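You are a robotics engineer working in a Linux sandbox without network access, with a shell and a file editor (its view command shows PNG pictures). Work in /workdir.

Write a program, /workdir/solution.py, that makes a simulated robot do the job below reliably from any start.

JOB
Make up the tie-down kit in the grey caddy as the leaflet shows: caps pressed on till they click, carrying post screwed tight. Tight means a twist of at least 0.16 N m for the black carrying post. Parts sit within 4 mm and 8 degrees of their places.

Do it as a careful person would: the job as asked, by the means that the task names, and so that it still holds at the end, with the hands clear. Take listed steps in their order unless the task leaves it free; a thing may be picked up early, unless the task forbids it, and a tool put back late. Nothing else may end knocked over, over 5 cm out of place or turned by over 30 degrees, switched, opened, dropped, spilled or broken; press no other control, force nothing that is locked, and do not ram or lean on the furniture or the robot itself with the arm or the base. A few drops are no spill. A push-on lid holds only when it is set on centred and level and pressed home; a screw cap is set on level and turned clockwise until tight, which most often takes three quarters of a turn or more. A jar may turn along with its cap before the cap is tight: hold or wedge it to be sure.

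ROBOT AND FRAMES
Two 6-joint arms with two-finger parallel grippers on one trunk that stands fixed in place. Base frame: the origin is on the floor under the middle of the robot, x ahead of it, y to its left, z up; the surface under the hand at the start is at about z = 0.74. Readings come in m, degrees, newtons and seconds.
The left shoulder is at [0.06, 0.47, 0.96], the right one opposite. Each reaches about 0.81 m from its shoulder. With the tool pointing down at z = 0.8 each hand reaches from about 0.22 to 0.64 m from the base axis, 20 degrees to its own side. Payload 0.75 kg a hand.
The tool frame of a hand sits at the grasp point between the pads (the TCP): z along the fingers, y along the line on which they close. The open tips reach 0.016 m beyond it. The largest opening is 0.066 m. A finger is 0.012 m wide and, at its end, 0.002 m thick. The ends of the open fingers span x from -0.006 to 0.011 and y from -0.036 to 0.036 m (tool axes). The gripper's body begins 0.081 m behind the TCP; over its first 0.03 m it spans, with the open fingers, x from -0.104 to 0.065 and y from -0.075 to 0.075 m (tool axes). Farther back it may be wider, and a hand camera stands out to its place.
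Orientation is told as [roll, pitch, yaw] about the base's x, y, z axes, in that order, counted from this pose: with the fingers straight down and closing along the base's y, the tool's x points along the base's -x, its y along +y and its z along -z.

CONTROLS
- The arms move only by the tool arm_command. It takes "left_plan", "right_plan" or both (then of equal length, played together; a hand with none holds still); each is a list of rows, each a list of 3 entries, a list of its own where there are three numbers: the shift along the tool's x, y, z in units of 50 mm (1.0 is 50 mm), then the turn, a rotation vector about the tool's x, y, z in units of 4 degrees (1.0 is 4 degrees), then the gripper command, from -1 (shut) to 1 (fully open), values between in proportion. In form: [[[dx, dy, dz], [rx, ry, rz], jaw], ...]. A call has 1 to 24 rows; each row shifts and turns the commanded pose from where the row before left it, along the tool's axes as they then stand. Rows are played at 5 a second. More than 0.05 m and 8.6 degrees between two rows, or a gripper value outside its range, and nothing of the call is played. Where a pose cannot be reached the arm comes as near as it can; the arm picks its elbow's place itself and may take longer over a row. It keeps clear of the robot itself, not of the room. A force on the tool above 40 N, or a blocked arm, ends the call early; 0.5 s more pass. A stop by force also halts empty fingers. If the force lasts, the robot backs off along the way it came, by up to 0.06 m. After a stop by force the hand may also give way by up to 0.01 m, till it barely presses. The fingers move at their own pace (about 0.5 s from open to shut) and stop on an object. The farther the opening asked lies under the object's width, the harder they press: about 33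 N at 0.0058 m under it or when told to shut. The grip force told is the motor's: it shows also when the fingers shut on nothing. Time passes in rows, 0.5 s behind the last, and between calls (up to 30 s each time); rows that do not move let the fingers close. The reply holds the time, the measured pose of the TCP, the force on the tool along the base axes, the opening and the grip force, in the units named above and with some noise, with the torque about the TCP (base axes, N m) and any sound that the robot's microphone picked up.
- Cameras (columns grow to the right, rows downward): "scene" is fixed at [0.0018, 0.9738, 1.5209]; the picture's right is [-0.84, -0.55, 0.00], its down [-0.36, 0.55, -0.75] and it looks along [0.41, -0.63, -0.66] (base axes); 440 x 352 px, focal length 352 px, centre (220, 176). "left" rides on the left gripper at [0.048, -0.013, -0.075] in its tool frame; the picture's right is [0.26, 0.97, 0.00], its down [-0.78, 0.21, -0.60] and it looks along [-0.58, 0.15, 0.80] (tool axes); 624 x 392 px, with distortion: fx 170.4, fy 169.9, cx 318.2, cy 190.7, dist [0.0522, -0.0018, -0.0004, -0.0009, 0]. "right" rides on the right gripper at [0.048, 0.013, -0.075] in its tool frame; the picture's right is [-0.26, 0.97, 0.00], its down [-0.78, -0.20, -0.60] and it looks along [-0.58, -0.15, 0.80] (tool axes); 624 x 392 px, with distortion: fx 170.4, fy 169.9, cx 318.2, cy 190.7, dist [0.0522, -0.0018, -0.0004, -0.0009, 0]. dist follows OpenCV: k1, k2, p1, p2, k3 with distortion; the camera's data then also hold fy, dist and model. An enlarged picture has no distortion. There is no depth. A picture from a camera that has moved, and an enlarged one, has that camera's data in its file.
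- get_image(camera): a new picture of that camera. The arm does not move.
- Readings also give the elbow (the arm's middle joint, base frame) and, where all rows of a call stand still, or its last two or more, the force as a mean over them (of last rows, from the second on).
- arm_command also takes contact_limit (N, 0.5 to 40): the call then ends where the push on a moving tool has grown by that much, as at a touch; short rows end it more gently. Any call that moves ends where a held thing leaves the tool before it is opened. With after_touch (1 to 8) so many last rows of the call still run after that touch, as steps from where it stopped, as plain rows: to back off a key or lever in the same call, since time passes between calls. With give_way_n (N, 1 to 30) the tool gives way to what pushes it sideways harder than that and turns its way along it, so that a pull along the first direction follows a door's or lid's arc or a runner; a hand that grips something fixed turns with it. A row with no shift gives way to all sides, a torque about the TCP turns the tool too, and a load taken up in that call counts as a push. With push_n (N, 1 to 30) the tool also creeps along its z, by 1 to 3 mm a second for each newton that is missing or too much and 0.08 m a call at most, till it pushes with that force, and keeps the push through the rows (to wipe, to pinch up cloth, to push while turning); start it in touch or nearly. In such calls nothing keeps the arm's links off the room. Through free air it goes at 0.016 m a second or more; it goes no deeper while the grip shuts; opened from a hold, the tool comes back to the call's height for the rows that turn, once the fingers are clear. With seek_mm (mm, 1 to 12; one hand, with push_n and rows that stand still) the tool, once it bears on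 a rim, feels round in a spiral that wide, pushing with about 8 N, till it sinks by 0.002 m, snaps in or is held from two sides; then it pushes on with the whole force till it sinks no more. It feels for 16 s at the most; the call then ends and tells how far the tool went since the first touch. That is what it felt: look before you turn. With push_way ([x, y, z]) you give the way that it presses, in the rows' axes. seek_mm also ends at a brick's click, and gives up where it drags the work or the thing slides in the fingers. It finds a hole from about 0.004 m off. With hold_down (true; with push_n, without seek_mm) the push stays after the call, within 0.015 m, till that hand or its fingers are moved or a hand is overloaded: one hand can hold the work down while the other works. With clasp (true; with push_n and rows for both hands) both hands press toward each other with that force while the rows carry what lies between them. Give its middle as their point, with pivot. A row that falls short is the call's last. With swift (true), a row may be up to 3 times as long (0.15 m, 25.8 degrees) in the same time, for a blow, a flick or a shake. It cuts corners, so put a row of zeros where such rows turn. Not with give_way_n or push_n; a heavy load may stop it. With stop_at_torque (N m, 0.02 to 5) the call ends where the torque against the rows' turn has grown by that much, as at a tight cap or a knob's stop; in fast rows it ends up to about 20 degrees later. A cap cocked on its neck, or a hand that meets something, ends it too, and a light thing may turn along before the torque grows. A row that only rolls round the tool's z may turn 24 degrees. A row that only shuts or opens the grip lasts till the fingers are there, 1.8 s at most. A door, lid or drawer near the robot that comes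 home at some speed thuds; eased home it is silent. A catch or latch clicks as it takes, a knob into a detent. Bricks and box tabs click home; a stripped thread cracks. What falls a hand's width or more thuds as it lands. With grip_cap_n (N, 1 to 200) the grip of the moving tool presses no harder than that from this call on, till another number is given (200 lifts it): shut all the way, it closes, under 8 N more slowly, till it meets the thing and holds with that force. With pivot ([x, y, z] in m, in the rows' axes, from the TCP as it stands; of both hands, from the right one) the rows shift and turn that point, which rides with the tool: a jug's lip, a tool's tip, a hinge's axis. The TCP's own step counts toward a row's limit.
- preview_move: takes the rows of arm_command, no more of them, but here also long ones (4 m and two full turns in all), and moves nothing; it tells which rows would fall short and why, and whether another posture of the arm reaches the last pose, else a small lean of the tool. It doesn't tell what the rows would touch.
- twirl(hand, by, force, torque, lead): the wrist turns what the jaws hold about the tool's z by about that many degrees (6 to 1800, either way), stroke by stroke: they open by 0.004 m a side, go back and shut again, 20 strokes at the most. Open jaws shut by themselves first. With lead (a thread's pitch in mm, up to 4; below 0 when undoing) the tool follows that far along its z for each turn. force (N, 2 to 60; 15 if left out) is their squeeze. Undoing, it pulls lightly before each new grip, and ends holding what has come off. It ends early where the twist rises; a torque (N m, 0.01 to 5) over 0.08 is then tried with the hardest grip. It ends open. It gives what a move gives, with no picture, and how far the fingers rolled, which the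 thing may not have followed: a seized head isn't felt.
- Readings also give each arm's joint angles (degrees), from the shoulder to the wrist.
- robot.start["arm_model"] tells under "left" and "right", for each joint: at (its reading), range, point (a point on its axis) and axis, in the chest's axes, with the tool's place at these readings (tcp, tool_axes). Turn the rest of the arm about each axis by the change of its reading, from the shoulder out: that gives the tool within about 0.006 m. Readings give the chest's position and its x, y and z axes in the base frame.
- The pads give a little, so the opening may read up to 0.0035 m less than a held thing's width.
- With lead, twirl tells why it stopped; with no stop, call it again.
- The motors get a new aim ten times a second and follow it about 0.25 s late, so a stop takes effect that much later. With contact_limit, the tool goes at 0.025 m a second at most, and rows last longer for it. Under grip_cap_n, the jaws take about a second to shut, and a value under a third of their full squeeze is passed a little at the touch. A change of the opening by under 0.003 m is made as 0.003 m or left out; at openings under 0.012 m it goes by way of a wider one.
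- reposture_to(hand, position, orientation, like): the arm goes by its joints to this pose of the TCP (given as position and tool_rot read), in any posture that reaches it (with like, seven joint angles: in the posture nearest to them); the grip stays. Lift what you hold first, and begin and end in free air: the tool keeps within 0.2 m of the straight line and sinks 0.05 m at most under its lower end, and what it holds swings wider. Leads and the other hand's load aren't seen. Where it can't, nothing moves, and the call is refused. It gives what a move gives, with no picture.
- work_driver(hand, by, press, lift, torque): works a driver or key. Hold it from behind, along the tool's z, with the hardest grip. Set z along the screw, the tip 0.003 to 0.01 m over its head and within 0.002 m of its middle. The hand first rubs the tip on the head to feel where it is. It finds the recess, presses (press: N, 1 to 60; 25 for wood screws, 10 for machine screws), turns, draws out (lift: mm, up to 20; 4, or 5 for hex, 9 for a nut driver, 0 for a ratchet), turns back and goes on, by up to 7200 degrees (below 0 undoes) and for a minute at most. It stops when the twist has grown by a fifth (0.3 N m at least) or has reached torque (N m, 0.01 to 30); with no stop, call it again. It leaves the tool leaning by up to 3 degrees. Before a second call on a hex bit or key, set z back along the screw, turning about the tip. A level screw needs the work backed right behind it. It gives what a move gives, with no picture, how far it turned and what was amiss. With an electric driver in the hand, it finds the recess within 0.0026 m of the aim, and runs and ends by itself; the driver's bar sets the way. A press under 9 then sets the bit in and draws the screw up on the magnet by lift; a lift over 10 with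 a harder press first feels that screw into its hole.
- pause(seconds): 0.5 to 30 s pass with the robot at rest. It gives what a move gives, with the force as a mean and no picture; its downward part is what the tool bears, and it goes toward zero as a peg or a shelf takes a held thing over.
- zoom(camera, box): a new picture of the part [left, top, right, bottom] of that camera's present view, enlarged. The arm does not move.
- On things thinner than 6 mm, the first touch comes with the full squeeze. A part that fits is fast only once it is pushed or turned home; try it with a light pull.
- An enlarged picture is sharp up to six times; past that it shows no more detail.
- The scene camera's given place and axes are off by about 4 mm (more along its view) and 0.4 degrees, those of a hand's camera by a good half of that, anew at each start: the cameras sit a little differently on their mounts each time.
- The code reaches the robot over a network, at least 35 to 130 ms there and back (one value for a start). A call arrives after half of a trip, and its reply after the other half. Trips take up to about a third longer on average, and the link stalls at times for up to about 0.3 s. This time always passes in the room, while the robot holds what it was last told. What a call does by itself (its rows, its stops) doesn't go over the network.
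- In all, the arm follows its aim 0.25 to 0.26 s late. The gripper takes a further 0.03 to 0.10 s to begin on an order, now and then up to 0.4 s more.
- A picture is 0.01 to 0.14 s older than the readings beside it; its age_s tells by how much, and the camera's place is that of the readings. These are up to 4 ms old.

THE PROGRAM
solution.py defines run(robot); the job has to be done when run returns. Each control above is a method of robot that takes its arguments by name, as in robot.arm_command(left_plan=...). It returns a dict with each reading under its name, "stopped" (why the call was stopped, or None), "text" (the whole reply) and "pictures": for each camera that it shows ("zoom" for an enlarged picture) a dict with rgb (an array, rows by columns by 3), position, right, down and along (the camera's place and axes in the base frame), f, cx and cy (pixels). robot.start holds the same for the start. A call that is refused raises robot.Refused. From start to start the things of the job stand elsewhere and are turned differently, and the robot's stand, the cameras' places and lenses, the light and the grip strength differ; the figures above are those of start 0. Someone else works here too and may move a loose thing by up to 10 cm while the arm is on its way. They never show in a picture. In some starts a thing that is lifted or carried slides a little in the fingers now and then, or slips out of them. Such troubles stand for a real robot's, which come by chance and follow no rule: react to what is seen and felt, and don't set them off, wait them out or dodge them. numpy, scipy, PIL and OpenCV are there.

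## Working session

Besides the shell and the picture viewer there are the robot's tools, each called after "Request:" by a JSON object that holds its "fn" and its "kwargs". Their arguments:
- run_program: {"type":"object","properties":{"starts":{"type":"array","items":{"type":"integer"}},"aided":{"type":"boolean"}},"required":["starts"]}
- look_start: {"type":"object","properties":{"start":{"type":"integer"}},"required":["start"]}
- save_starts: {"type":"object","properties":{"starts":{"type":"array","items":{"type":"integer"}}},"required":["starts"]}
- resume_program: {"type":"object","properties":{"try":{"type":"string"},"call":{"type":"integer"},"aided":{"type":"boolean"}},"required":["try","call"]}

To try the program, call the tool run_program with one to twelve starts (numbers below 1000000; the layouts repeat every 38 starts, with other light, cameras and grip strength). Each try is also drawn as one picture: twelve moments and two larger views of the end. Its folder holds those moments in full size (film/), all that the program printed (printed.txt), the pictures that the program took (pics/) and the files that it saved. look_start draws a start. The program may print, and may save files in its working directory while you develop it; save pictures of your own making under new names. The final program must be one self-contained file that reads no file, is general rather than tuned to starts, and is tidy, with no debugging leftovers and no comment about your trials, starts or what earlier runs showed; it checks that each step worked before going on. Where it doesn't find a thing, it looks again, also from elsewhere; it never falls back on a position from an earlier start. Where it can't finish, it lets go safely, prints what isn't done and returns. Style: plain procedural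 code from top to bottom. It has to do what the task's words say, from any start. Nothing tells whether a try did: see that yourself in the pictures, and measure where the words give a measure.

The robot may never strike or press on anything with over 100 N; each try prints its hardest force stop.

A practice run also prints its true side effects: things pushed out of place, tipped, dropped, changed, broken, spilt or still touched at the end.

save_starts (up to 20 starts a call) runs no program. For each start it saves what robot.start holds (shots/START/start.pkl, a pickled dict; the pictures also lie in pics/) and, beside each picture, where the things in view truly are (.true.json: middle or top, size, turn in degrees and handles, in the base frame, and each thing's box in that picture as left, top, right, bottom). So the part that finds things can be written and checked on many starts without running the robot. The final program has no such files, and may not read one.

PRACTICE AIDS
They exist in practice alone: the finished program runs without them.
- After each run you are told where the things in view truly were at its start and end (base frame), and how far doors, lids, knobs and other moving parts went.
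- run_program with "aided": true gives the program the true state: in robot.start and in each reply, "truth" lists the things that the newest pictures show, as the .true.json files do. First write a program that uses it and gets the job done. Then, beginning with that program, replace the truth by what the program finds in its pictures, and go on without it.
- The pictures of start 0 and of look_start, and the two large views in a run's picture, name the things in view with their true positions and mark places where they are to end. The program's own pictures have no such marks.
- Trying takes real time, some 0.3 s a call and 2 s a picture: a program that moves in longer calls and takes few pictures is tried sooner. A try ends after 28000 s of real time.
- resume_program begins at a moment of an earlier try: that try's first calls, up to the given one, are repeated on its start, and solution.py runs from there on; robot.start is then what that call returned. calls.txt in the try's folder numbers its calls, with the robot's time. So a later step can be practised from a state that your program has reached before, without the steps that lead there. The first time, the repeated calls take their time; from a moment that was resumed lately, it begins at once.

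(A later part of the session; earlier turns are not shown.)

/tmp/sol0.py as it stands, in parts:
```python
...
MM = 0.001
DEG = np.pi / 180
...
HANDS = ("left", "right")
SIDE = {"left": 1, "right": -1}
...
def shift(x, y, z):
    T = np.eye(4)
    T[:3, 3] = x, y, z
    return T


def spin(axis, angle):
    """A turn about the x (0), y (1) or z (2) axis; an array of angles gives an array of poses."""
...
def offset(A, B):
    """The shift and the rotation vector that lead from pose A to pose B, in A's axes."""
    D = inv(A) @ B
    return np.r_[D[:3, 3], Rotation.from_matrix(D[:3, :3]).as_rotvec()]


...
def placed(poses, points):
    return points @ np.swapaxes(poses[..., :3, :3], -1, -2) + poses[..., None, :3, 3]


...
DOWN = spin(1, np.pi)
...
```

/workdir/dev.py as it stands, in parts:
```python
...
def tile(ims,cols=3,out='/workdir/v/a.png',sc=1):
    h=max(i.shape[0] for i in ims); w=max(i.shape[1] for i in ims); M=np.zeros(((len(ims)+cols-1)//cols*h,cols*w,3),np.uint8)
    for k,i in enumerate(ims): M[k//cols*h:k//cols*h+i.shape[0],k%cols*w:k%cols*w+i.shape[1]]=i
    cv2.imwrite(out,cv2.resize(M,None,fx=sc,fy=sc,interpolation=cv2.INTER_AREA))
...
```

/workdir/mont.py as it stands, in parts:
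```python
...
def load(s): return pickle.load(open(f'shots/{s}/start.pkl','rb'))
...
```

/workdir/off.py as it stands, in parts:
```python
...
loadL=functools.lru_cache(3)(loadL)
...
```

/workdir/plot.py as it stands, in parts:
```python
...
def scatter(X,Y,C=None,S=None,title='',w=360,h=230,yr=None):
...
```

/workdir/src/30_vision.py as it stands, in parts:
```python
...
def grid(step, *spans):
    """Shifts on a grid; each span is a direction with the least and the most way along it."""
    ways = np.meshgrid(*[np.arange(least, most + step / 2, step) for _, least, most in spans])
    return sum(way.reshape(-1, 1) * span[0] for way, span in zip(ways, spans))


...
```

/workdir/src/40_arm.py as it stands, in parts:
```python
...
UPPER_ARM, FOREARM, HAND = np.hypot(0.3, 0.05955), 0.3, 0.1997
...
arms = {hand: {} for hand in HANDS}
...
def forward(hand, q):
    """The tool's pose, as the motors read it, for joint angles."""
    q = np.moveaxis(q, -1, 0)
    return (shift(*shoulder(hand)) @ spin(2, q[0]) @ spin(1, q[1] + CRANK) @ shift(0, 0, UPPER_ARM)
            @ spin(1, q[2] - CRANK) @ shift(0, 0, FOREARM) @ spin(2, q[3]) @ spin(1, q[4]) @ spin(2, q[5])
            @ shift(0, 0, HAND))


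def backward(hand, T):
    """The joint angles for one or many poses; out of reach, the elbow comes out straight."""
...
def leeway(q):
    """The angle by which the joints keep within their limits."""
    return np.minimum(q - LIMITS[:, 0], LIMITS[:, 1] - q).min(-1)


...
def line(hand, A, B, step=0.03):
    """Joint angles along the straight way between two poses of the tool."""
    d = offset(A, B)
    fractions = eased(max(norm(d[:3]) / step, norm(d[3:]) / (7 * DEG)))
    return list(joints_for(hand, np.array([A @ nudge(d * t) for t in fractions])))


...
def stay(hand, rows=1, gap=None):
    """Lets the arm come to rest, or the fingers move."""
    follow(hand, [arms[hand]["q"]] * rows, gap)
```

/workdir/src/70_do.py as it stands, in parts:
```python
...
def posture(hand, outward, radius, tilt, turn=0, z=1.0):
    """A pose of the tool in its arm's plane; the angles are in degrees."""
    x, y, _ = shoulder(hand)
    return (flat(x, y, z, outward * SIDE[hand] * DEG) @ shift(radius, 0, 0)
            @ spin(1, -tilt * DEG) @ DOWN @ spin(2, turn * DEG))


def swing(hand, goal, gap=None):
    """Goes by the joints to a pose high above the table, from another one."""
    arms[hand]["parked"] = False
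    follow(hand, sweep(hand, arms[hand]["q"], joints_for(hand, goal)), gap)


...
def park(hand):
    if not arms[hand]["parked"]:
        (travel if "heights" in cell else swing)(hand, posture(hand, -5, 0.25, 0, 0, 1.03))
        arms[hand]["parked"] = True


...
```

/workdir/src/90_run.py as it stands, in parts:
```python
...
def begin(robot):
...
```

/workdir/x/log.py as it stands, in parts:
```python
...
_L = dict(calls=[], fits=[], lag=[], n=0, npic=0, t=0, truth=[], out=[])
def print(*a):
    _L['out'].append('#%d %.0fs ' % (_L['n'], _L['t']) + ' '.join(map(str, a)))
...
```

```bash
cd /workdir; sed -n '/^#788/,/^#905/p' runs/026_start97/out.txt | cut -c1-330; grep -n "leant" runs/026_start113/out.txt | head; sed -n '/^#22[0-9]/,/^#275/p' runs/026_start113/out.txt | cut -c1-200; grep -n "^8[01][0-9]" runs/026_start97/calls.txt | cut -c1-200 | head -30
```

```text
#788 1213s guard: 0.9 mm aside, 4.2 mm above, 1.7 degrees off its seat
#792 1217s    let go: found 0.74 0.6 mm aside, -1.0 mm above, 0.5 degrees
#792 1217s   plan post [326.2 -98.1 758.3]  cost 6.6 left w40 tilt 38 stop [364. 560.]
#797 1228s   plan post [323.4 -96.9 758. ]  cost 6.8 left w40 tilt 38 stop [364. 560.]
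#803 1238s the grip missed the post
#817 1254s   stray? post 0.74 [329.6 -87.4 758.3] lean 90 out []
#817 1254s   stray? post 0.16 [391.1 -29.2 831.2] lean 90 in []
#817 1254s   plan post [329.6 -89.  758.3]  cost 6.5 left w40 tilt 45 stop [364. 560.]
#819 1266s    ! reposture_to {'stopped (left hand)': "the arm was blocked (hand on the robot's body); the commanded pose is now the measured one"} 
#821 1266s the post isn't where it was
#836 1283s   stray? post 0.75 [330.1 -86.9 758.3] lean 90 out []
#836 1283s   stray? post 0.19 [393.4 -26.3 831.5] lean 90 in []
#836 1283s   plan post [329.2 -88.3 758.3]  cost 6.5 left w40 tilt 45 stop [364. 560.]
#838 1296s    ! reposture_to {'stopped (left hand)': "the arm was blocked (hand on the robot's body); the commanded pose is now the measured one"} 
#840 1296s the post isn't where it was
#855 1314s   stray? post 0.76 [330.3 -86.9 758.3] lean 90 out []
#855 1314s   stray? post 0.19 [392.9 -27.2 831.6] lean 90 in []
#855 1314s   plan post [332.3 -87.9 758.3]  cost 6.5 left w40 tilt 45 stop [364. 560.]
#857 1326s    ! reposture_to {'stopped (left hand)': "the arm was blocked (hand on the robot's body); the commanded pose is now the measured one"} 
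#859 1326s the post isn't where it was
#874 1343s   stray? post 0.76 [330.5 -88.  758.3] lean 90 out []
#874 1343s   stray? post 0.19 [392.9 -26.3 831.2] lean 90 in []
#874 1343s   stray? post 0.05 [ 222.9 -517.8  758.3] lean 90 out []
#874 1343s   stray? post -0.36 [402.8  66.6 937.8] lean 90 in []
#874 1343s   plan post [331.7 -88.4 758.3]  cost 6.5 left w40 tilt 45 stop [364. 560.]
#876 1359s    ! reposture_to {'stopped (left hand)': "the arm was blocked (hand on the robot's body); the commanded pose is now the measured one"} 
#878 1359s   plan post [325.6 -88.7 758. ]  cost 6.7 left w40 tilt 45 stop [364. 560.]
#886 1374s the grip missed the post
#900 1390s   stray? post 0.77 [330.5 -86.2 758.3] lean 90 out []
#900 1390s   stray? post 0.14 [396.6 -33.7 834.1] lean 90 in []
#900 1390s   stray? post 0.21 [ 251.7 -424.5  791. ] lean 179 out []
#900 1390s   plan post [332.1 -88.4 758.3]  cost 6.5 left w40 tilt 45 stop [364. 560.]
#902 1404s    ! reposture_to {'stopped (left hand)': "the arm was blocked (hand on the robot's body); the commanded pose is now the measured one"} 
#904 1405s   plan post [325.2 -88.6 758. ]  cost 6.7 left w40 tilt 45 stop [364. 560.]
#913 1421s the grip missed the post
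#927 1438s   stray? post 0.75 [330.4 -88.6 758.3] lean 90 out []
#927 1438s   stray? post 0.18 [389.8 -27.9 842.5] lean 90 in []
#927 1438s   plan post [330.3 -88.5 758.3]  cost 6.5 left w40 tilt 45 stop [364. 560.]
#929 1450s    ! reposture_to {'stopped (left hand)': "the arm was blocked (hand on the robot's body); the commanded pose is now the measured one"} 
#931 1450s   plan post [325.5 -88.9 758. ]  cost 6.7 left w40 tilt 45 stop [364. 560.]
#940 1466s the grip missed the post
#954 1483s   stray? post 0.75 [329.5 -86.7 758.3] lean 90 out []
#954 1483s   stray? post 0.18 [390.5 -28.  841.6] lean 90 in []
#954 1483s   plan post [331.2 -87.5 758.3]  cost 6.5 left w40 tilt 45 stop [364. 560.]
#956 1495s    ! reposture_to {'stopped (left hand)': "the arm was blocked (hand on the robot's body); the commanded pose is now the measured one"} 
#958 1496s   plan post [324.9 -88.5 758. ]  cost 6.8 left w40 tilt 38 stop [364. 560.]
#966 1509s the grip missed the post
#981 1526s   stray? post 0.74 [330.5 -87.4 758.3] lean 90 out []
#981 1526s   stray? post -0.04 [ 256.3 -281.7  791. ] lean 179 out []
#981 1526s   plan post [331.2 -90.  758.3]  cost 6.5 left w40 tilt 45 stop [364. 560.]
#983 1538s    ! reposture_to {'stopped (left hand)': "the arm was blocked (hand on the robot's body); the commanded pose is now the measured one"} 
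#985 1538s the post isn't where it was
#1000 1556s   stray? post 0.75 [330.3 -86.9 758.3] lean 90 out []
#1000 1556s   stray? post 0.17 [391.  -26.5 841.5] lean 90 in []
#1068 1638s survey [454.8 115.5 -79. ] 
#1068 1638s    left [-0.2  0.7  0.7 -0.1  0.4 -0.   1.3  1.   0.1 -0.5  0.7 -0.8 -0.2  0.2 -0. ] [ 3.8 -2.4 -5.2]
#1068 1638s    right [ 0.2 -0.7  0.6 -0.1 -0.1 -0.   1.8 -0.3  1.5 -0.3  0.2  1.  -0.1  0.2  0.1] [-1.   1.6  0.7]
#1068 1638s   stray? post 0.77 [329.8 -88.4 758.3] lean 90 out []
#1068 1638s   stray? post 0.65 [329.6 -87.4 758.3] lean 90 out []
#1068 1638s   stray? post 0.01 [560.2  29.  766.3] lean 90 in []
#1068 1638s   stray? post -0.25 [563.   77.3 758.3] lean 90 in []
#1068 1638s   stray? post -0.42 [ 747.5 -121.8  772.4] lean 90 out []
#1068 1638s   plan post [329.8 -88.4 791. ]  cost 2.5 right w40 tilt 1 stop [304.   4.]
#1074 1668s   plan post [329.4 -87.2 758. ]  cost 6.8 left w40 tilt 45 stop [364. 560.]
#1079 1681s    ! reposture_to {'stopped (left hand)': "the arm was blocked (hand on the robot's body); the commanded pose is now the measured one"} 
#1081 1682s   plan post [324.3 -88.1 758. ]  cost 6.7 left w40 tilt 38 stop [328. 344.]
#1090 1699s the grip missed the post
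#1105 1715s   stray? post 0.75 [330.6 -88.1 758.3] lean 90 out []
#1105 1715s   stray? post 0.16 [390.4 -28.5 840.5] lean 90 in []
#1173 1797s survey [454.9 115.2 -79.1] 
#1173 1797s    left [-0.2  0.8  1.  -0.1  0.5 -0.1  1.3  1.1  0.2 -0.4  0.6 -0.8 -0.2  0.3 -0. ] [ 3.8 -2.4 -5.2]
#1173 1797s    right [ 0.2 -0.8  0.7 -0.1 -0.1 -0.   1.8 -0.3  1.5 -0.3  0.2  1.3 -0.1  0.2  0.1] [-1.   1.6  0.7]
#1173 1797s   stray? post 0.76 [330.1 -88.4 758.3] lean 90 out []
#1173 1797s   stray? post 0.70 [330.5 -88.7 758.3] lean 90 out []
#1173 1797s   stray? post 0.03 [560.7  28.7 766.3] lean 90 in []
#1173 1797s   stray? post -0.25 [564.2  77.  758.3] lean 90 out []
#1173 1797s   stray? post -0.11 [519.7 171.9 791.8] lean 90 in []
#1173 1797s   plan post [330.1 -88.4 791. ]  cost 2.5 right w40 tilt 1 stop [304.   4.]
#1179 1827s   plan post [329.2 -87.5 758. ]  cost 6.8 left w40 tilt 45 stop [364. 560.]
#1184 1840s    ! reposture_to {'stopped (left hand)': "the arm was blocked (hand on the robot's body); the commanded pose is now the measured one"} 
#1186 1841s   plan post [324.9 -88.9 758. ]  cost 6.8 left w40 tilt 38 stop [332. 344.]
#1194 1855s the grip missed the post
#1209 1872s   stray? post 0.75 [330.4 -88.1 758.3] lean 90 out []
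#1209 1872s   stray? post 0.15 [390.3 -29.2 841.6] lean 90 in []
#1277 1954s survey [454.9 115.2 -79.1] 
#1277 1954s    left [-0.2  0.9  1.3 -0.1  0.6 -0.2  1.2  1.1  0.2 -0.4  0.6 -0.8 -0.1  0.3 -0. ] [ 3.8 -2.4 -5.2]
#1277 1954s    right [ 0.2 -0.9  1.  -0.1 -0.1 -0.   1.8 -0.3  1.5 -0.3  0.1  1.5 -0.1  0.2  0.1] [-1.   1.6  0.7]
#1277 1954s   stray? post 0.76 [330.  -89.1 758.3] lean 90 out []
#1277 1954s   stray? post 0.72 [330.7 -88.1 758.3] lean 90 out []
#1277 1954s   stray? post -0.13 [574.5  18.2 758.3] lean 90 in []
#1277 1954s   stray? post -0.23 [567.7  74.2 758.3] lean 90 out []
#1277 1954s   stray? post 0.04 [386.4 244.7 766.3] lean 90 in []
#1277 1954s   plan post [330.  -89.1 791. ]  cost 2.5 right w40 tilt 1 stop [304.   4.]
#1283 1986s   plan post [329.3 -87.5 758. ]  cost 6.8 left w40 tilt 45 stop [364. 560.]
#1288 1999s    ! reposture_to {'stopped (left hand)': "the arm was blocked (hand on the robot's body); the commanded pose is now the measured one"} 
#1290 2000s   plan post [325.3 -88.6 758. ]  cost 6.7 left w40 tilt 45 stop [364. 560.]
#1298 2014s the grip missed the post
#1301 2022s Not done: post
27:#248 419s    ! arm_command {'the left wrist leant on something, up to 9 N': ''} 
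28:#249 421s    ! arm_command {'the left wrist leant on something, up to 8 N': ''} 
29:#250 422s    ! arm_command {'the left wrist leant on something, up to 8 N': ''} 
30:#251 425s    ! arm_command {'the left wrist leant on something, up to 8 N': ''} 
#223 368s    held moved [-1.5 -0.2  0.5  0.4  6.2 -0.4] [0.69, 0.78, 0.89, 0.91, 0.91, 0.82]
#223 368s buckle: 0.8 mm aside, 1.2 mm above, 6.4 degrees off its seat
#227 373s    let go: found 0.86 2.5 mm aside, -1.0 mm above, 1.2 degrees
#227 373s   plan buckle [610.7  46.4 747. ]  cost 14.0 left w38 tilt 35 stop [300. 668.]
#232 385s   plan buckle [609.1  46.3 747. ]  cost 8.6 left w34 tilt 49 stop [320.  52.]
#237 400s   plan buckle [610.8  47.1 747. ]  cost 14.4 left w38 tilt 42 stop [364.  92.]
#246 416s    held moved [-0.9  0.1  7.6 -0.7 21.2  0.9] [0.3, 0.95, 0.92, 0.92, 0.92, 0.32]
#248 419s    ! arm_command {'the left wrist leant on something, up to 9 N': ''} 
#249 421s    ! arm_command {'the left wrist leant on something, up to 8 N': ''} 
#250 422s    ! arm_command {'the left wrist leant on something, up to 8 N': ''} 
#251 425s    ! arm_command {'the left wrist leant on something, up to 8 N': ''} 
#251 425s   plan buckle [364.  92. 747.]  cost 0.1 left w34 tilt 1 stop None
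#256 437s   plan buckle [366.7  90.1 747. ]  cost 0.2 left w34 tilt 1 stop None
#270 458s buckle: 1.6 mm aside, 0.4 mm above, 0.5 degrees off its seat
#274 463s    let go: found 0.79 3.2 mm aside, -1.1 mm above, 2.1 degrees
#274 463s   plan hook [301.8 212.5 743.9]  cost 0.4 left w8 tilt 1 stop None
#278 472s   plan hook [305.2 214.5 744. ]  cost 0.4 left w8 tilt 1 stop None
#293 496s hook: 0.8 mm aside, 2.5 mm above, 1.1 degrees off its seat
#297 501s    let go: found 0.88 0.5 mm aside, 0.7 mm above, 0.9 degrees
#297 501s   plan hook [499.8  29.6 743.9]  cost 1.9 left w8 tilt 10 stop None
#302 518s   plan hook [499.6  29.3 744. ]  cost 2.0 left w8 tilt 10 stop None
#317 538s hook: 0.3 mm aside, 2.0 mm above, 0.4 degrees off its seat
#321 543s    let go: found 0.95 0.1 mm aside, 1.3 mm above, 0.5 degrees
#321 543s   plan hook [ 563.6 -194.   743.9]  cost 2.9 right w8 tilt 10 stop [320.  52.]
#327 563s   plan hook [ 563.4 -195.7  744. ]  cost 2.9 right w8 tilt 10 stop [320.  52.]
#343 590s   plan hook [320.1  51.8 744. ]  cost 0.1 left w8 tilt 1 stop None
#350 604s   plan hook [320.6  53.  744. ]  cost 0.1 left w8 tilt 1 stop None
#364 625s hook: 0.7 mm aside, 2.1 mm above, 0.7 degrees off its seat
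#368 630s    let go: found 0.90 0.7 mm aside, 0.3 mm above, 1.6 degrees
#368 630s   plan hook [472.4 -70.9 743.9]  cost 3.4 right w8 tilt 10 stop [320.  52.]
#375 649s   plan hook [471.1 -72.5 744. ]  cost 3.3 right w8 tilt 10 stop [320.  52.]
#390 673s   plan hook [319.9  52.2 744. ]  cost 0.3 left w8 tilt 1 stop None
#397 688s   plan hook [321.6  53.4 744. ]  cost 0.3 left w8 tilt 1 stop None
#411 708s hook: 1.2 mm aside, 1.2 mm above, 0.9 degrees off its seat
#415 712s    let go: found 0.87 0.9 mm aside, -0.0 mm above, 1.4 degrees
#415 712s   plan blue [386.5 725.2 752.4]  cost 0.0 left w54 tilt 1 stop None
#419 720s   plan blue [385.3 719.4 752.4]  cost 0.0 left w54 tilt 1 stop None
#435 745s blue: 1.9 mm aside, 1.6 mm above, 0.4 degrees off its seat
#439 750s    let go: found 0.81 0.4 mm aside, 0.3 mm above, 0.6 degrees
#439 750s   plan blue [465.2 829.6 752.4]  cost 0.1 left w54 tilt 1 stop None
#443 757s   plan blue [462.4 829.5 752.4]  cost 0.0 left w54 tilt 1 stop None
#459 785s blue: 0.8 mm aside, 0.8 mm above, 0.4 degrees off its seat
#463 790s    let go: found 0.83 0.7 mm aside, 0.3 mm above, 0.7 degrees
#463 790s   plan yellow [333.8 810.5 752.4]  cost 0.0 left w54 tilt 1 stop None
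#468 800s   plan yellow [332.8 809.8 752.4]  cost 0.0 left w54 tilt 1 stop None
#483 822s yellow: 0.7 mm aside, 0.9 mm above, 0.2 degrees off its seat
#487 827s    let go: found 0.88 0.2 mm aside, 0.1 mm above, 0.2 degrees
#487 827s   plan yellow [625.1 560.7 752.4]  cost 0.2 left w54 tilt 10 stop None
#491 832s   plan yellow [622.8 559.1 752.4]  cost 0.2 left w54 tilt 10 stop None
#508 857s yellow: 0.6 mm aside, 1.0 mm above, 0.5 degrees off its seat
#512 862s    let go: found 0.72 0.4 mm aside, 0.7 mm above, 0.4 degrees
#512 862s   plan cap [341.7 587.4 747.2]  cost 0.0 left w30 tilt 1 stop None
#516 868s   plan cap [343.1 581.6 747.2]  cost 0.0 left w30 tilt 1 stop None
#525 882s    held moved [-0.8 -1.  -0.4  0.1 -0.  -0.1] [0.47, 0.41, 0.4, 0.46, 0.44, 0.45]
#529 887s cap: 0.4 mm aside, 2.6 mm above, 0.2 degrees off its seat
#533 892s    let go: found 0.85 0.3 mm aside, 3.1 mm above, 0.4 degrees
#544 904s    ! arm_command {'heard': 'snap'} 
#547 907s    let go: found 0.88 0.5 mm aside, 1.1 mm above, 0.2 degrees
#547 907s   plan cap [550.8 567.9 747.2]  cost 0.0 left w30 tilt 1 stop None
#551 912s   plan cap [550.8 567.8 747.2]  cost 0.0 left w30 tilt 1 stop None
#565 932s cap: 0.1 mm aside, 2.1 mm above, 0.1 degrees off its seat
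#569 937s    let go: found 0.83 0.2 mm aside, 3.1 mm above, 0.5 degrees
#592 958s    ! arm_command {'heard': 'snap'} 
#595 962s    let go: found 0.88 0.4 mm aside, 1.2 mm above, 0.3 degrees
#595 962s   plan guard [570.1 671.2 762.5]  cost 0.9 left w4 tilt 10 stop None
#600 972s   plan guard [570.1 673.2 762.5]  cost 0.9 left w4 tilt 10 stop None
#616 998s guard: 0.4 mm aside, 3.4 mm above, 0.4 degrees off its seat
#620 1003s    let go: found 0.94 0.3 mm aside, -2.2 mm above, 0.8 degrees
#620 1003s   plan guard [488.7 659.8 762.5]  cost 0.7 left w4 tilt 10 stop None
#626 1020s   plan guard [490.1 660.3 762.5]  cost 0.9 left w4 tilt 10 stop None
#640 1044s guard: 0.4 mm aside, 1.4 mm above, 0.2 degrees off its seat
#644 1049s    let go: found 0.92 0.5 mm aside, -2.8 mm above, 0.6 degrees
#644 1049s   plan guard [482.6 552.3 762.5]  cost 0.2 left w4 tilt 1 stop None
#649 1059s   plan guard [482.5 552.6 762.5]  cost 0.2 left w4 tilt 1 stop None
#663 1082s guard: 1.3 mm aside, 1.3 mm above, 0.4 degrees off its seat
#667 1087s    let go: found 0.86 0.2 mm aside, -2.9 mm above, 0.8 degrees
#667 1087s   plan guard [695.2 669.5 762.5]  cost 2.3 left w4 tilt 20 stop None
#671 1093s   plan guard [695.6 670.7 762.5]  cost 2.1 left w4 tilt 20 stop None
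#690 1122s guard: 3.4 mm aside, 5.7 mm above, 2.4 degrees off its seat
#694 1128s    let go: found 0.83 0.9 mm aside, -3.1 mm above, 0.7 degrees
#694 1128s   plan post [305.1 -93.1 758.3]  cost 8.5 right w40 tilt 1 stop [ 523.1 -252.8]
#700 1141s   plan post [303.4 -92.2 758. ]  cost 8.5 right w40 tilt 1 stop [ 523.1 -252.8]
#716 1166s   plan post [ 484. -220.  758.]  cost 5.9 right w40 tilt 45 stop [440.  72.]
#721 1178s   plan post [ 483.7 -221.6  758. ]  cost 5.9 right w40 tilt 45 stop [440.  72.]
#736 1202s   plan post [440.  72. 791.]  cost 0.0 left w40 tilt 1 stop None
#743 1216s   plan post [440.6  73.8 791. ]  cost 0.0 left w40 tilt 1 stop None
#759 1239s post: 0.7 mm aside, 4.8 mm above, 0.2 degrees off its seat
#808 1419s    ! arm_command {'stopped in row 24 (left hand)': 'the torque grew by the amount asked; the commanded pose is now the measured one'} 
#828 1438s    let go: found 0.88 0.4 mm aside, 1.1 mm above, 0.3 degrees
#830 1443s The kit is made up.
800:800 1232.3 s arm_command
801:801 1234.8 s arm_command
802:802 1236.3 s arm_command
803:803 1237.7 s arm_command
804:804 1238.8 s arm_command
805:805 1241.0 s arm_command
806:806 1245.3 s arm_command
807:807 1246.1 s reposture_to
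808:808 1246.9 s arm_command
809:809 1247.0 s zoom
810:810 1248.7 s arm_command
811:811 1249.4 s reposture_to
812:812 1250.2 s arm_command
813:813 1250.3 s zoom
814:814 1252.2 s arm_command
815:815 1253.0 s reposture_to
816:816 1253.8 s arm_command
817:817 1253.8 s zoom
818:818 1265.0 s arm_command
819:819 1265.7 s reposture_to
```

View /workdir/runs/026_start97/film/09_1377s.png

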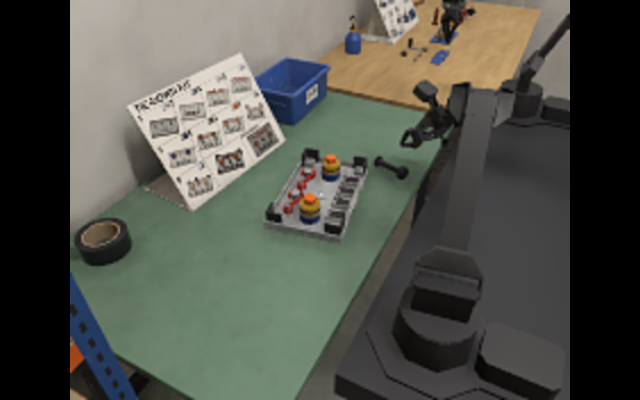

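```bash
cd /workdir; ls x; cat > t47.py <<'E'
exec(open('off.py').read())
np.set_printoptions(precision=0,suppress=True,linewidth=200)
import glob,os
for run,a,b in (('026_start113',244,252),('026_start97',799,804),('026_start97',818,820),('026_start97',879,887)):
    L=loadL(run); print(run)
    for n in range(a,b+1):
        name,k,r=L['calls'][n-1]
        if 'left_position' not in r: continue
        T=shift(*r['left_position']); T[:3,:3]=Rotation.from_euler('xyz',r['left_tool_rot'],degrees=True).as_matrix(); T=T@DOWN
        print(n,name,T[:3,3]/MM,'wrist',(T[:3,3]-HAND*T[:3,2])/MM,'x',T[:3,0].round(2)*100,'elbow',np.array(r['left_elbow'])/MM,'F',np.array(r['left_force']),[x for x in r if 'lean' in x or 'short' in x or 'near' in x], r['text'][:0])
L=loadL('026_start97')
print(L['calls'][817][2]['text'][:1500])
E
(ulimit -v 3000000; timeout 400 python3 t47.py); grep -l "leant\|robot's body" runs/*/out.txt; grep -h "leant\|robot's body\|leans\|lean on" runs/*/out.txt | cut -c1-160 | grep -v "^#\(8\|9\|1[0-9][0-9]\)[0-9][0-9] .*reposture" | head -20
```

```text
drop.py
flip.py
lag.py
leaf.py
log.py
near.py
t1.py
t2.py
026_start113
244 reposture_to [357.  98. 769.] wrist [249.  39. 926.] x [-67. -41. -62.] elbow [ 161.  238. 1132.] F [-2.  5.  2.] [] 
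245 arm_command [357.  98. 769.] wrist [249.  39. 926.] x [-67. -41. -62.] elbow [ 161.  238. 1132.] F [-2.  5.  2.] [] 
247 arm_command [349.  98. 762.] wrist [198.  16. 863.] x [-42. -29. -86.] elbow [ 141.  204. 1088.] F [-1.  3.  2.] [] 
248 arm_command [352.  97. 760.] wrist [200.  14. 860.] x [-41. -30. -86.] elbow [ 142.  203. 1086.] F [-1.  5.  4.] ['the left wrist leant on something, up to 9 N'] 
249 arm_command [352.  97. 760.] wrist [201.  14. 860.] x [-41. -30. -86.] elbow [ 142.  203. 1085.] F [-1.  5.  3.] ['the left wrist leant on something, up to 8 N'] 
250 arm_command [353.  97. 760.] wrist [201.  14. 860.] x [-41. -30. -86.] elbow [ 142.  203. 1085.] F [-1.  4.  4.] ['the left wrist leant on something, up to 8 N'] 
251 arm_command [350.  95. 804.] wrist [198.  10. 903.] x [-40. -29. -87.] elbow [ 136.  216. 1112.] F [ 3. -6. -4.] ['the left wrist leant on something, up to 8 N'] 
252 arm_command [288.  88. 880.] wrist [ 194.  132. 1050.] x [-30.  87. -39.] elbow [ 108.  350. 1237.] F [-2.  4.  0.] [] 
026_start97
799 arm_command [278. -88. 802.] wrist [164. -49. 961.] x [-77.  20. -60.] elbow [ 113.  207. 1108.] F [-1.  6.  1.] [] 
800 arm_command [278. -89. 801.] wrist [164. -49. 960.] x [-77.  21. -60.] elbow [ 113.  207. 1107.] F [-1.  5.  2.] [] 
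801 arm_command [277. -90. 801.] wrist [164. -50. 960.] x [-77.  20. -60.] elbow [ 112.  207. 1107.] F [-0.  4.  1.] [] 
802 arm_command [277. -92. 803.] wrist [162. -51. 961.] x [-77.  20. -61.] elbow [ 112.  207. 1106.] F [-0.  3.  3.] [] 
803 arm_command [277. -92. 802.] wrist [163. -51. 960.] x [-77.  20. -61.] elbow [ 112.  206. 1106.] F [ 0. -1.  1.] [] 
804 arm_command [277. -92. 801.] wrist [163. -51. 960.] x [-77.  20. -61.] elbow [ 112.  206. 1106.] F [0. 1. 0.] [] 
026_start97
818 arm_command [265. -70. 825.] wrist [135. -18. 968.] x [-68.  22. -70.] elbow [  98.  225. 1140.] F [-0. -0.  5.] [] 
819 reposture_to [266. -70. 825.] wrist [136. -18. 968.] x [-68.  22. -70.] elbow [  98.  225. 1139.] F [1. 2. 3.] [] 
820 arm_command [266. -70. 825.] wrist [136. -18. 968.] x [-68.  22. -70.] elbow [  98.  225. 1140.] F [-1.  2.  2.] [] 
026_start97
879 arm_command [279. -82. 838.] wrist [147. -36. 980.] x [-69.  18. -70.] elbow [ 103.  220. 1131.] F [-0.  8.  0.] [] 
880 arm_command [279. -82. 826.] wrist [147. -34. 968.] x [-69.  18. -70.] elbow [ 104.  217. 1126.] F [-0. -2.  2.] [] 
881 arm_command [279. -82. 824.] wrist [147. -34. 967.] x [-69.  18. -70.] elbow [ 104.  217. 1126.] F [-2.  6.  1.] [] 
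882 arm_command [279. -84. 824.] wrist [148. -36. 966.] x [-69.  18. -70.] elbow [ 104.  216. 1124.] F [1. 5. 2.] [] 
883 arm_command [278. -81. 820.] wrist [147. -34. 964.] x [-69.  19. -69.] elbow [ 104.  215. 1124.] F [ 2. -3.  1.] [] 
884 arm_command [278. -83. 819.] wrist [148. -35. 962.] x [-69.  19. -69.] elbow [ 104.  215. 1123.] F [-0.  8.  3.] [] 
885 arm_command [279. -84. 820.] wrist [148. -35. 962.] x [-69.  19. -70.] elbow [ 104.  215. 1122.] F [-0.  7.  1.] [] 
886 arm_command [279. -84. 820.] wrist [148. -35. 962.] x [-69.  18. -70.] elbow [ 104.  215. 1122.] F [-1.  3.  0.] [] 
887 arm_command [279. -84. 820.] wrist [148. -36. 962.] x [-69.  18. -70.] elbow [ 104.  215. 1122.] F [-1.  4.  1.] [] 
t: 1265.0
left_position: [0.2652, -0.07, 0.8252]
left_tool_rot: [-2.5, -44.4, -18.3]
left_force: [-0.4, -0.4, 4.9]
left_ft_torque: [0.12, 0.32, -0.03]
left_finger_gap: 0.0659
left_gripper_force: 0.0
left_joint angles: [81.2, 42.8, 0.0, 82.1, -57.6, 45.4, 100.7]
left_elbow: [0.0981, 0.225, 1.1398]
left hand out of reach, approached as far as the arm can: row 21 (row 21: the arm would meet the robot's body; short by 0.011 m and 0.0 degrees)
right_position: [0.3077, -0.454, 1.0366]
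right_tool_rot: [-1.7, -1.2, 6.8]
right_force: [0.7, -0.4, -0.3]
right_ft_torque: [0.0, -0.03, 0.01]
right_finger_gap: 0.0329
right_gripper_force: 0.2
right_joint angles: [5.1, -21.6, 0.0, 116.3, -1.7, 84.1, -1.5]
right_elbow: [0.005, -0.475, 1.2608]
left joints allow a turn about the tool's z of: [40.0, -50.0]
chest position: [0.0, 0.0, 0.9599]
chest axes: [[1.0, 0.0, 0.0], [0.0, 1.0, 0.0], [0.0, 0.0, 1.0]]
runs/019_start14/out.txt
runs/020_start14/out.txt
runs/020_start3/out.txt
runs/024_start4/out.txt
runs/026_start113/out.txt
runs/026_start97/out.txt
#690 1130s    ! arm_command {'stopped in row 23 (left hand)': "the arm was blocked (arm near the robot's body); the commanded pose is now the measured one"} 
#299 520s keep 0.0 0.76 0 0 left hand would fall short: row 12, 13, 14, 15, 16, 17, 18, 19, 20, 21, 22, 23, 24 (row 12: the arm would meet the robot's body; sho
#300 520s keep 0.0 0.76 90 0 left hand would fall short: row 10, 11, 12, 13, 14, 15, 16, 17, 18, 19, 20, 21, 22, 23, 24 (row 10: the arm would meet the robot's 
#301 520s keep 0.0 0.76 180 0 left hand would fall short: row 15, 16, 17, 18, 19, 20, 21, 22, 23, 24 (row 15: the arm would meet the robot's body; short by 0.00
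#302 520s keep 0.0 0.76 0 -25 left hand would fall short: row 17, 18, 19, 20, 21, 22, 23, 24 (row 17: the arm would meet the robot's body; short by 0.007 m and 
#303 520s keep 0.0 0.76 90 -25 left hand would fall short: row 15, 16, 17, 18, 19, 20, 21, 22, 23, 24 (row 15: the arm would meet the robot's body; short by 0.0
#304 520s keep 0.0 0.82 0 0 left hand would fall short: row 17, 18, 19, 20, 21, 22, 23, 24 (row 17: the arm would meet the robot's body; short by 0.013 m and 0.
#305 520s keep 0.0 0.82 90 0 left hand would fall short: row 14, 15, 16, 17, 18, 19, 20, 21, 22, 23, 24 (row 14: the arm would meet the robot's body; short by 0
#306 520s keep 0.0 0.82 180 0 left hand would fall short: row 17, 18, 19, 20, 21, 22, 23, 24 (row 17: the arm would meet the robot's body; short by 0.011 m and 
#307 520s keep 0.0 0.82 0 -25 left hand would fall short: row 16, 17, 18, 19, 20, 21, 22, 23, 24 (row 16: the arm would meet the robot's body; short by 0.004 m 
#308 520s keep 0.0 0.82 90 -25 left hand would fall short: row 15, 16, 17, 18, 19, 20, 21, 22, 23, 24 (row 15: the arm would meet the robot's body; short by 0.0
#314 520s keep 0.2 0.76 0 0 left hand would fall short: row 12, 13, 14, 15, 16, 17, 18, 19, 20, 21, 22, 23, 24 (row 12: the arm would meet the robot's body; sho
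#315 520s keep 0.2 0.76 90 0 left hand would fall short: row 10, 11, 12, 13, 14, 15, 16, 17, 18, 19, 20, 21, 22, 23, 24 (row 10: the arm would meet the robot's 
#316 520s keep 0.2 0.76 180 0 left hand would fall short: row 15, 16, 17, 18, 19, 20, 21, 22, 23, 24 (row 15: the arm would meet the robot's body; short by 0.00
#317 520s keep 0.2 0.76 0 -25 left hand would fall short: row 17, 18, 19, 20, 21, 22, 23, 24 (row 17: the arm would meet the robot's body; short by 0.008 m and 
#318 520s keep 0.2 0.76 90 -25 left hand would fall short: row 15, 16, 17, 18, 19, 20, 21, 22, 23, 24 (row 15: the arm would meet the robot's body; short by 0.0
#319 520s keep 0.2 0.82 0 0 left hand would fall short: row 17, 18, 19, 20, 21, 22, 23, 24 (row 17: the arm would meet the robot's body; short by 0.012 m and 0.
#320 520s keep 0.2 0.82 90 0 left hand would fall short: row 14, 15, 16, 17, 18, 19, 20, 21, 22, 23, 24 (row 14: the arm would meet the robot's body; short by 0
#321 520s keep 0.2 0.82 180 0 left hand would fall short: row 17, 18, 19, 20, 21, 22, 23, 24 (row 17: the arm would meet the robot's body; short by 0.011 m and 
#322 520s keep 0.2 0.82 0 -25 left hand would fall short: row 16, 17, 18, 19, 20, 21, 22, 23, 24 (row 16: the arm would meet the robot's body; short by 0.004 m 
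```

```bash
cd /workdir; cat x/near.py; cat build.py; grep -h "keep" runs/024_start4/out.txt | sed 's/left hand would fall short: row [0-9, ]*//' | cut -c1-130 | head -16; grep -h "leant\|robot's body" runs/019_start14/out.txt runs/020_start14/out.txt runs/020_start3/out.txt | cut -c1-200 | head
```

```text
def trial(robot):
    begin(robot)
    hand='left'
    swing(hand, posture(hand,-55,0.5,0,0,0.92)); stay(hand)
    A=forward(hand,arms[hand]['aim'])
    first=True
    for yaw in (90,-90,0,180):
      for tilt in (0,20,40):
        out=[]
        for x in np.arange(0.26,0.139,-0.01):
            G=shift(x,0.05,0.755)@spin(1,tilt*DEG)@spin(2,yaw*DEG)@DOWN
            q=backward(hand,G)
            if leeway(q)<0: out.append('L'); continue
            d=offset(A,G)
            r=robot.preview_move(left_plan=[[list(d[:3]/.05),list(d[3:]/(4*DEG)),1]])
            t=r['text']
            if first: print(t[:400]); first=False
            if t not in _L.setdefault('T',[]): _L['T'].append(t)
            out.append(str(_L['T'].index(t)))
        print(yaw,tilt,' '.join(out))
    for n,t in enumerate(_L['T'][:14]): print(n,t[:260])
#!/usr/bin/env python3
"""build.py [extra.py ...]: solution.py = src/*.py (+ extras for development)"""
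import glob,sys
t='\n'.join(open(f).read().rstrip('\n')+'\n' for f in sorted(glob.glob('/workdir/src/*.py'))+sys.argv[1:])
open('/workdir/solution.py','w').write(t); compile(t,'solution.py','exec'); print(len(t.splitlines()),'lines')
#690 1130s    ! arm_command {'stopped in row 23 (left hand)': "the arm was blocked (arm near the robot's body); the commanded pose is now the measured one"} 
#299 520s keep 0.0 0.76 0 0 left hand would fall short: row 12, 13, 14, 15, 16, 17, 18, 19, 20, 21, 22, 23, 24 (row 12: the arm would meet the robot's body; short by 0.007 m and 0.0 degrees; no clear 
#300 520s keep 0.0 0.76 90 0 left hand would fall short: row 10, 11, 12, 13, 14, 15, 16, 17, 18, 19, 20, 21, 22, 23, 24 (row 10: the arm would meet the robot's body; short by 0.004 m and 0.0 degrees; 
#301 520s keep 0.0 0.76 180 0 left hand would fall short: row 15, 16, 17, 18, 19, 20, 21, 22, 23, 24 (row 15: the arm would meet the robot's body; short by 0.005 m and 0.0 degrees; no clear posture re
#302 520s keep 0.0 0.76 0 -25 left hand would fall short: row 17, 18, 19, 20, 21, 22, 23, 24 (row 17: the arm would meet the robot's body; short by 0.007 m and 0.0 degrees; no clear posture reaches th
#303 520s keep 0.0 0.76 90 -25 left hand would fall short: row 15, 16, 17, 18, 19, 20, 21, 22, 23, 24 (row 15: the arm would meet the robot's body; short by 0.01 m and 0.0 degrees; no clear posture re
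#304 520s keep 0.0 0.82 0 0 left hand would fall short: row 17, 18, 19, 20, 21, 22, 23, 24 (row 17: the arm would meet the robot's body; short by 0.013 m and 0.0 degrees; no clear posture reaches the 
#305 520s keep 0.0 0.82 90 0 left hand would fall short: row 14, 15, 16, 17, 18, 19, 20, 21, 22, 23, 24 (row 14: the arm would meet the robot's body; short by 0.008 m and 0.0 degrees; no clear posture
#306 520s keep 0.0 0.82 180 0 left hand would fall short: row 17, 18, 19, 20, 21, 22, 23, 24 (row 17: the arm would meet the robot's body; short by 0.011 m and 0.0 degrees; no clear posture reaches th
#307 520s keep 0.0 0.82 0 -25 left hand would fall short: row 16, 17, 18, 19, 20, 21, 22, 23, 24 (row 16: the arm would meet the robot's body; short by 0.004 m and 0.0 degrees; no clear posture reache
```

```bash
cd /workdir; cat > x/keep.py <<'E'
def trial(robot):
    begin(robot)
    rng=np.random.default_rng(int(robot.start['left_force'][0]*1000)%1000); res=[]
    for hand in HANDS:
        swing(hand, posture(hand,-30,0.42,0,0,0.95)); stay(hand)
        A=forward(hand,arms[hand]['aim']); n=0
        while n<350:
            y=rng.uniform(-0.2,0.85)*SIDE[hand]; z=0.745+rng.uniform(0,1)**2*0.25; tilt=rng.uniform(0,1)**.7*65; az=rng.uniform(0,360)
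            R=spin(2,az*DEG)@spin(1,tilt*DEG)@DOWN@spin(2,rng.choice([0,np.pi]))
            G=shift(0.42,y,z)@R
            qs=backward(hand,np.array([shift(-.0125*i,0,0)@G for i in range(24)]))
            if leeway(qs[:15]).min()<0: continue
            n+=1
            d=offset(A,G); s=G[:3,:3].T@[-0.0125,0,0]
            rows=[[list(d[:3]/.05),list(d[3:]/(4*DEG)),1]]+[[list(s/.05),[0,0,0],1]]*23
            try: t=robot.preview_move(**{hand+'_plan':rows})['text']
            except robot.Refused as e: t='REF '+str(e)
            res.append((hand,G,t))
        park(hand)
    _L['keep']=res
E
python3 build.py x/log.py x/keep.py
```

```text
2114 lines
```

Request:
{"fn": "run_program", "kwargs": {"starts": [4,5], "aided": true}}

```text
start 4: the program crashed; ended at 97 s after 710 calls; force stops 0; side effects: none; picture: runs/027_start4/film.png
truly, at the start (base frame, m): grey strap caddy middle [0.41, 0.15, 0.775], turned -90.0 degrees; black corner guard middle [0.204, 0.506, 0.762], turned 68.0 degrees; blue strap coil middle [0.478, 0.526, 0.752], turned -55.0 degrees; red strap hook middle [0.563, -0.031, 0.744], turned -111.0 degrees; cam buckle middle [0.249, 0.068, 0.747], turned -92.0 degrees; black corner guard middle [0.403, 0.692, 0.762], turned -57.0 degrees; blue strap coil middle [0.516, 0.372, 0.752], turned 1.0 degrees; red strap hook middle [0.385, -0.243, 0.744], turned 8.0 degrees; cam buckle middle [0.299, -0.394, 0.747], turned -128.0 degrees; black corner guard middle [0.279, 0.569, 0.762], turned 37.0 degrees; red strap hook middle [0.259, -0.271, 0.744], turned 79.0 degrees; cam buckle middle [0.543, -0.312, 0.747], turned 153.0 degrees; black corner guard middle [0.371, 0.58, 0.762], turned -123.0 degrees; yellow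 strap coil middle [0.326, 0.439, 0.752], turned -160.0 degrees; red strap hook middle [0.52, -0.182, 0.744], turned -1.0 degrees; cam buckle middle [0.374, -0.099, 0.747], turned -153.0 degrees
truly, at the end (base frame, m): grey strap caddy middle [0.41, 0.15, 0.775], turned -90.0 degrees; black corner guard middle [0.204, 0.506, 0.762], turned 68.0 degrees; blue strap coil middle [0.478, 0.526, 0.752], turned -55.0 degrees; red strap hook middle [0.563, -0.031, 0.744], turned -111.0 degrees; cam buckle middle [0.249, 0.068, 0.747], turned -92.0 degrees; black corner guard middle [0.403, 0.692, 0.762], turned -57.0 degrees; blue strap coil middle [0.516, 0.372, 0.752], turned 1.0 degrees; red strap hook middle [0.385, -0.243, 0.744], turned 8.0 degrees; cam buckle middle [0.299, -0.394, 0.747], turned -128.0 degrees; black corner guard middle [0.279, 0.569, 0.762], turned 37.0 degrees; yellow strap coil middle [0.641, 0.395, 0.752], turned 147.0 degrees; red strap hook middle [0.259, -0.271, 0.744], turned 79.0 degrees; cam buckle middle [0.543, -0.312, 0.747], turned 153.0 degrees; black corner guard middle [0.371, 0.58, 0.762], turned -123.0 degrees; yellow strap coil middle [0.326, 0.439, 0.752], turned -160.0 degrees; red strap hook middle [0.52, -0.182, 0.744], turned -1.0 degrees
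Traceback (most recent call last):
  File "solution.py", line 2093, in run
    builtins.print('seated', len(seated), 'real s', round(_time.time() - t0), _L['out'][-1][-60:].replace('\n', ' '))
                                                                              ~~~~~~~~~^^^^
IndexError: list index out of range

start 5: the program crashed; ended at 60 s after 710 calls; force stops 0; side effects: none; picture: runs/027_start5/film.png
truly, at the start (base frame, m): grey strap caddy middle [0.525, 0.204, 0.775], turned -91.0 degrees; black corner guard middle [0.46, 0.576, 0.762], turned -134.0 degrees; blue strap coil middle [0.372, 0.569, 0.752], turned 34.0 degrees; red strap hook middle [0.526, -0.092, 0.744], turned -66.0 degrees; cam buckle middle [0.325, 0.176, 0.747], turned -59.0 degrees; black corner guard middle [0.372, 0.461, 0.762], turned -179.0 degrees; blue strap coil middle [0.765, 0.511, 0.752], turned -17.0 degrees; red strap hook middle [0.408, -0.278, 0.744], turned 29.0 degrees; cam buckle middle [0.322, -0.179, 0.747], turned -171.0 degrees; black corner guard middle [0.716, 0.673, 0.762], turned -65.0 degrees; yellow strap coil middle [0.443, 0.712, 0.752], turned -15.0 degrees; red strap hook middle [0.611, -0.069, 0.744], turned -91.0 degrees; cam buckle middle [0.34, 0.022, 0.747], turned 109.0 degrees; black corner guard middle [0.34, 0.273, 0.762], turned -88.0 degrees; yellow strap coil middle [0.676, 0.52, 0.752], turned -126.0 degrees; red strap hook middle [0.548, -0.305, 0.744], turned -56.0 degrees
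truly, at the end (base frame, m): grey strap caddy middle [0.525, 0.204, 0.775], turned -91.0 degrees; black corner guard middle [0.46, 0.576, 0.762], turned -134.0 degrees; blue strap coil middle [0.372, 0.569, 0.752], turned 34.0 degrees; red strap hook middle [0.526, -0.092, 0.744], turned -66.0 degrees; cam buckle middle [0.325, 0.176, 0.747], turned -59.0 degrees; black corner guard middle [0.372, 0.461, 0.762], turned -179.0 degrees; blue strap coil middle [0.765, 0.511, 0.752], turned -17.0 degrees; red strap hook middle [0.408, -0.278, 0.744], turned 29.0 degrees; cam buckle middle [0.322, -0.179, 0.747], turned -171.0 degrees; black corner guard middle [0.716, 0.673, 0.762], turned -65.0 degrees; yellow strap coil middle [0.443, 0.712, 0.752], turned -15.0 degrees; red strap hook middle [0.611, -0.069, 0.744], turned -91.0 degrees; cam buckle middle [0.34, 0.022, 0.747], turned 109.0 degrees; black corner guard middle [0.34, 0.273, 0.762], turned -88.0 degrees; yellow strap coil middle [0.676, 0.52, 0.752], turned -126.0 degrees; red strap hook middle [0.548, -0.305, 0.744], turned -56.0 degrees
Traceback (most recent call last):
  File "solution.py", line 2093, in run
    builtins.print('seated', len(seated), 'real s', round(_time.time() - t0), _L['out'][-1][-60:].replace('\n', ' '))
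                                                                              ~~~~~~~~~^^^^
IndexError: list index out of range
```

```bash
cd /workdir; cat > t48.py <<'E'
exec(open('off.py').read())
import re,pickle,collections
D=[]; why=collections.Counter()
for run in ('027_start4','027_start5'):
    for hand,G,t in pickle.load(open('runs/%s/L.pkl'%run,'rb'))['keep']:
        m=re.search(r'\(row (\d+): ([^;]*); short by ([\d.]+) m',t)
        why[m.group(2) if m else t[:50]]+=1
        if m and 'body' in m.group(2) and int(m.group(1))>1:
            x=0.42-0.0125*(int(m.group(1))-1)+float(m.group(3))
            T=G.copy(); T[0,3]=x; D.append((hand,T,float(m.group(3)),1))
        elif not m:
            T=G.copy(); T[0,3]=0.42-.0125*23; D.append((hand,T,0,0))
print(why); pickle.dump(D,open('keep.pkl','wb'))
import matplotlib; matplotlib.use('Agg'); import matplotlib.pyplot as plt
f,ax=plt.subplots(2,4,figsize=(20,10)); ax=ax.ravel()
H=[d for d in D if d[3]]; T=np.array([d[1] for d in H]); s=np.array([SIDE[d[0]] for d in H])
for a,p in zip(ax,[(0,0,0),(0,0,-.04),(0,0,-.08),(0,0,-.12),(0,0,-.16),(0,0,-.2),(.048,0,-.075),(-.07,0,-.12)]):
    X=placed(T,np.array([p]))[:,0]; a.scatter(X[:,0],X[:,2],c=X[:,1]*s,s=8,cmap='jet'); a.set_title(str(p)); a.grid(); a.set_xlim(0.05,.42); a.set_ylim(.72,1.2)
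plt.tight_layout(); plt.savefig('v/a.png',dpi=75)
E
(ulimit -v 3000000; timeout 400 python3 t48.py)
```

```text
Counter({"the arm would meet the robot's body": 807, 'every row is in reach': 485, 'joint 6 at its end (1 is at the shoulder)': 103, 'joint 5 at its end (1 is at the shoulder)': 2, "the arm can't take that pose from this posture": 2, 'the arm would meet the other arm': 1})Traceback (most recent call last):
  File "/workdir/t48.py", line 14, in <module>
    import matplotlib; matplotlib.use('Agg'); import matplotlib.pyplot as plt
    ^^^^^^^^^^^^^^^^^
ModuleNotFoundError: No module named 'matplotlib'
```

```bash
cd /workdir; cat > t49.py <<'E'
exec(open('off.py').read())
import pickle
D=pickle.load(open('keep.pkl','rb'))
H=[d for d in D if d[3]]; T=np.array([d[1] for d in H]); s=np.array([SIDE[d[0]] for d in H]); ims=[]
print(np.percentile([d[2] for d in H],[0,10,50,90,99,100]))
for p in [(0,0,0),(0,0,-.08),(0,0,-.14),(0,0,-.2),(.048,0,-.075),(-.07,0,-.12)]:
    X=placed(T,np.array([p]))[:,0]; im=np.full((500,460,3),255,np.uint8)
    f=lambda x,z:(int((x-.0)*1200),int((1.13-z)*1200))
    for x in np.arange(0,.4,.05): cv2.line(im,f(x,.7),f(x,1.2),(220,220,220)); cv2.putText(im,'%.2f'%x,f(x,.72),0,.35,(0,0,0))
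    for z in np.arange(.75,1.2,.05): cv2.line(im,f(0,z),f(.4,z),(220,220,220)); cv2.putText(im,'%.2f'%z,f(0,z),0,.35,(0,0,0))
    col=cv2.applyColorMap(np.clip((X[:,1]*s+.3)/1.25*255,0,255).astype(np.uint8)[:,None],cv2.COLORMAP_JET)[:,0]
    for x,c in zip(X,col): cv2.circle(im,f(x[0],x[2]),2,tuple(int(v) for v in c),-1)
    cv2.putText(im,str(p),(100,15),0,.5,(0,0,0)); ims.append(im)
tile(ims,3)
E
(ulimit -v 3000000; timeout 400 python3 t49.py)
```

```text
[0.   0.   0.01 0.01 0.02 0.02]
```

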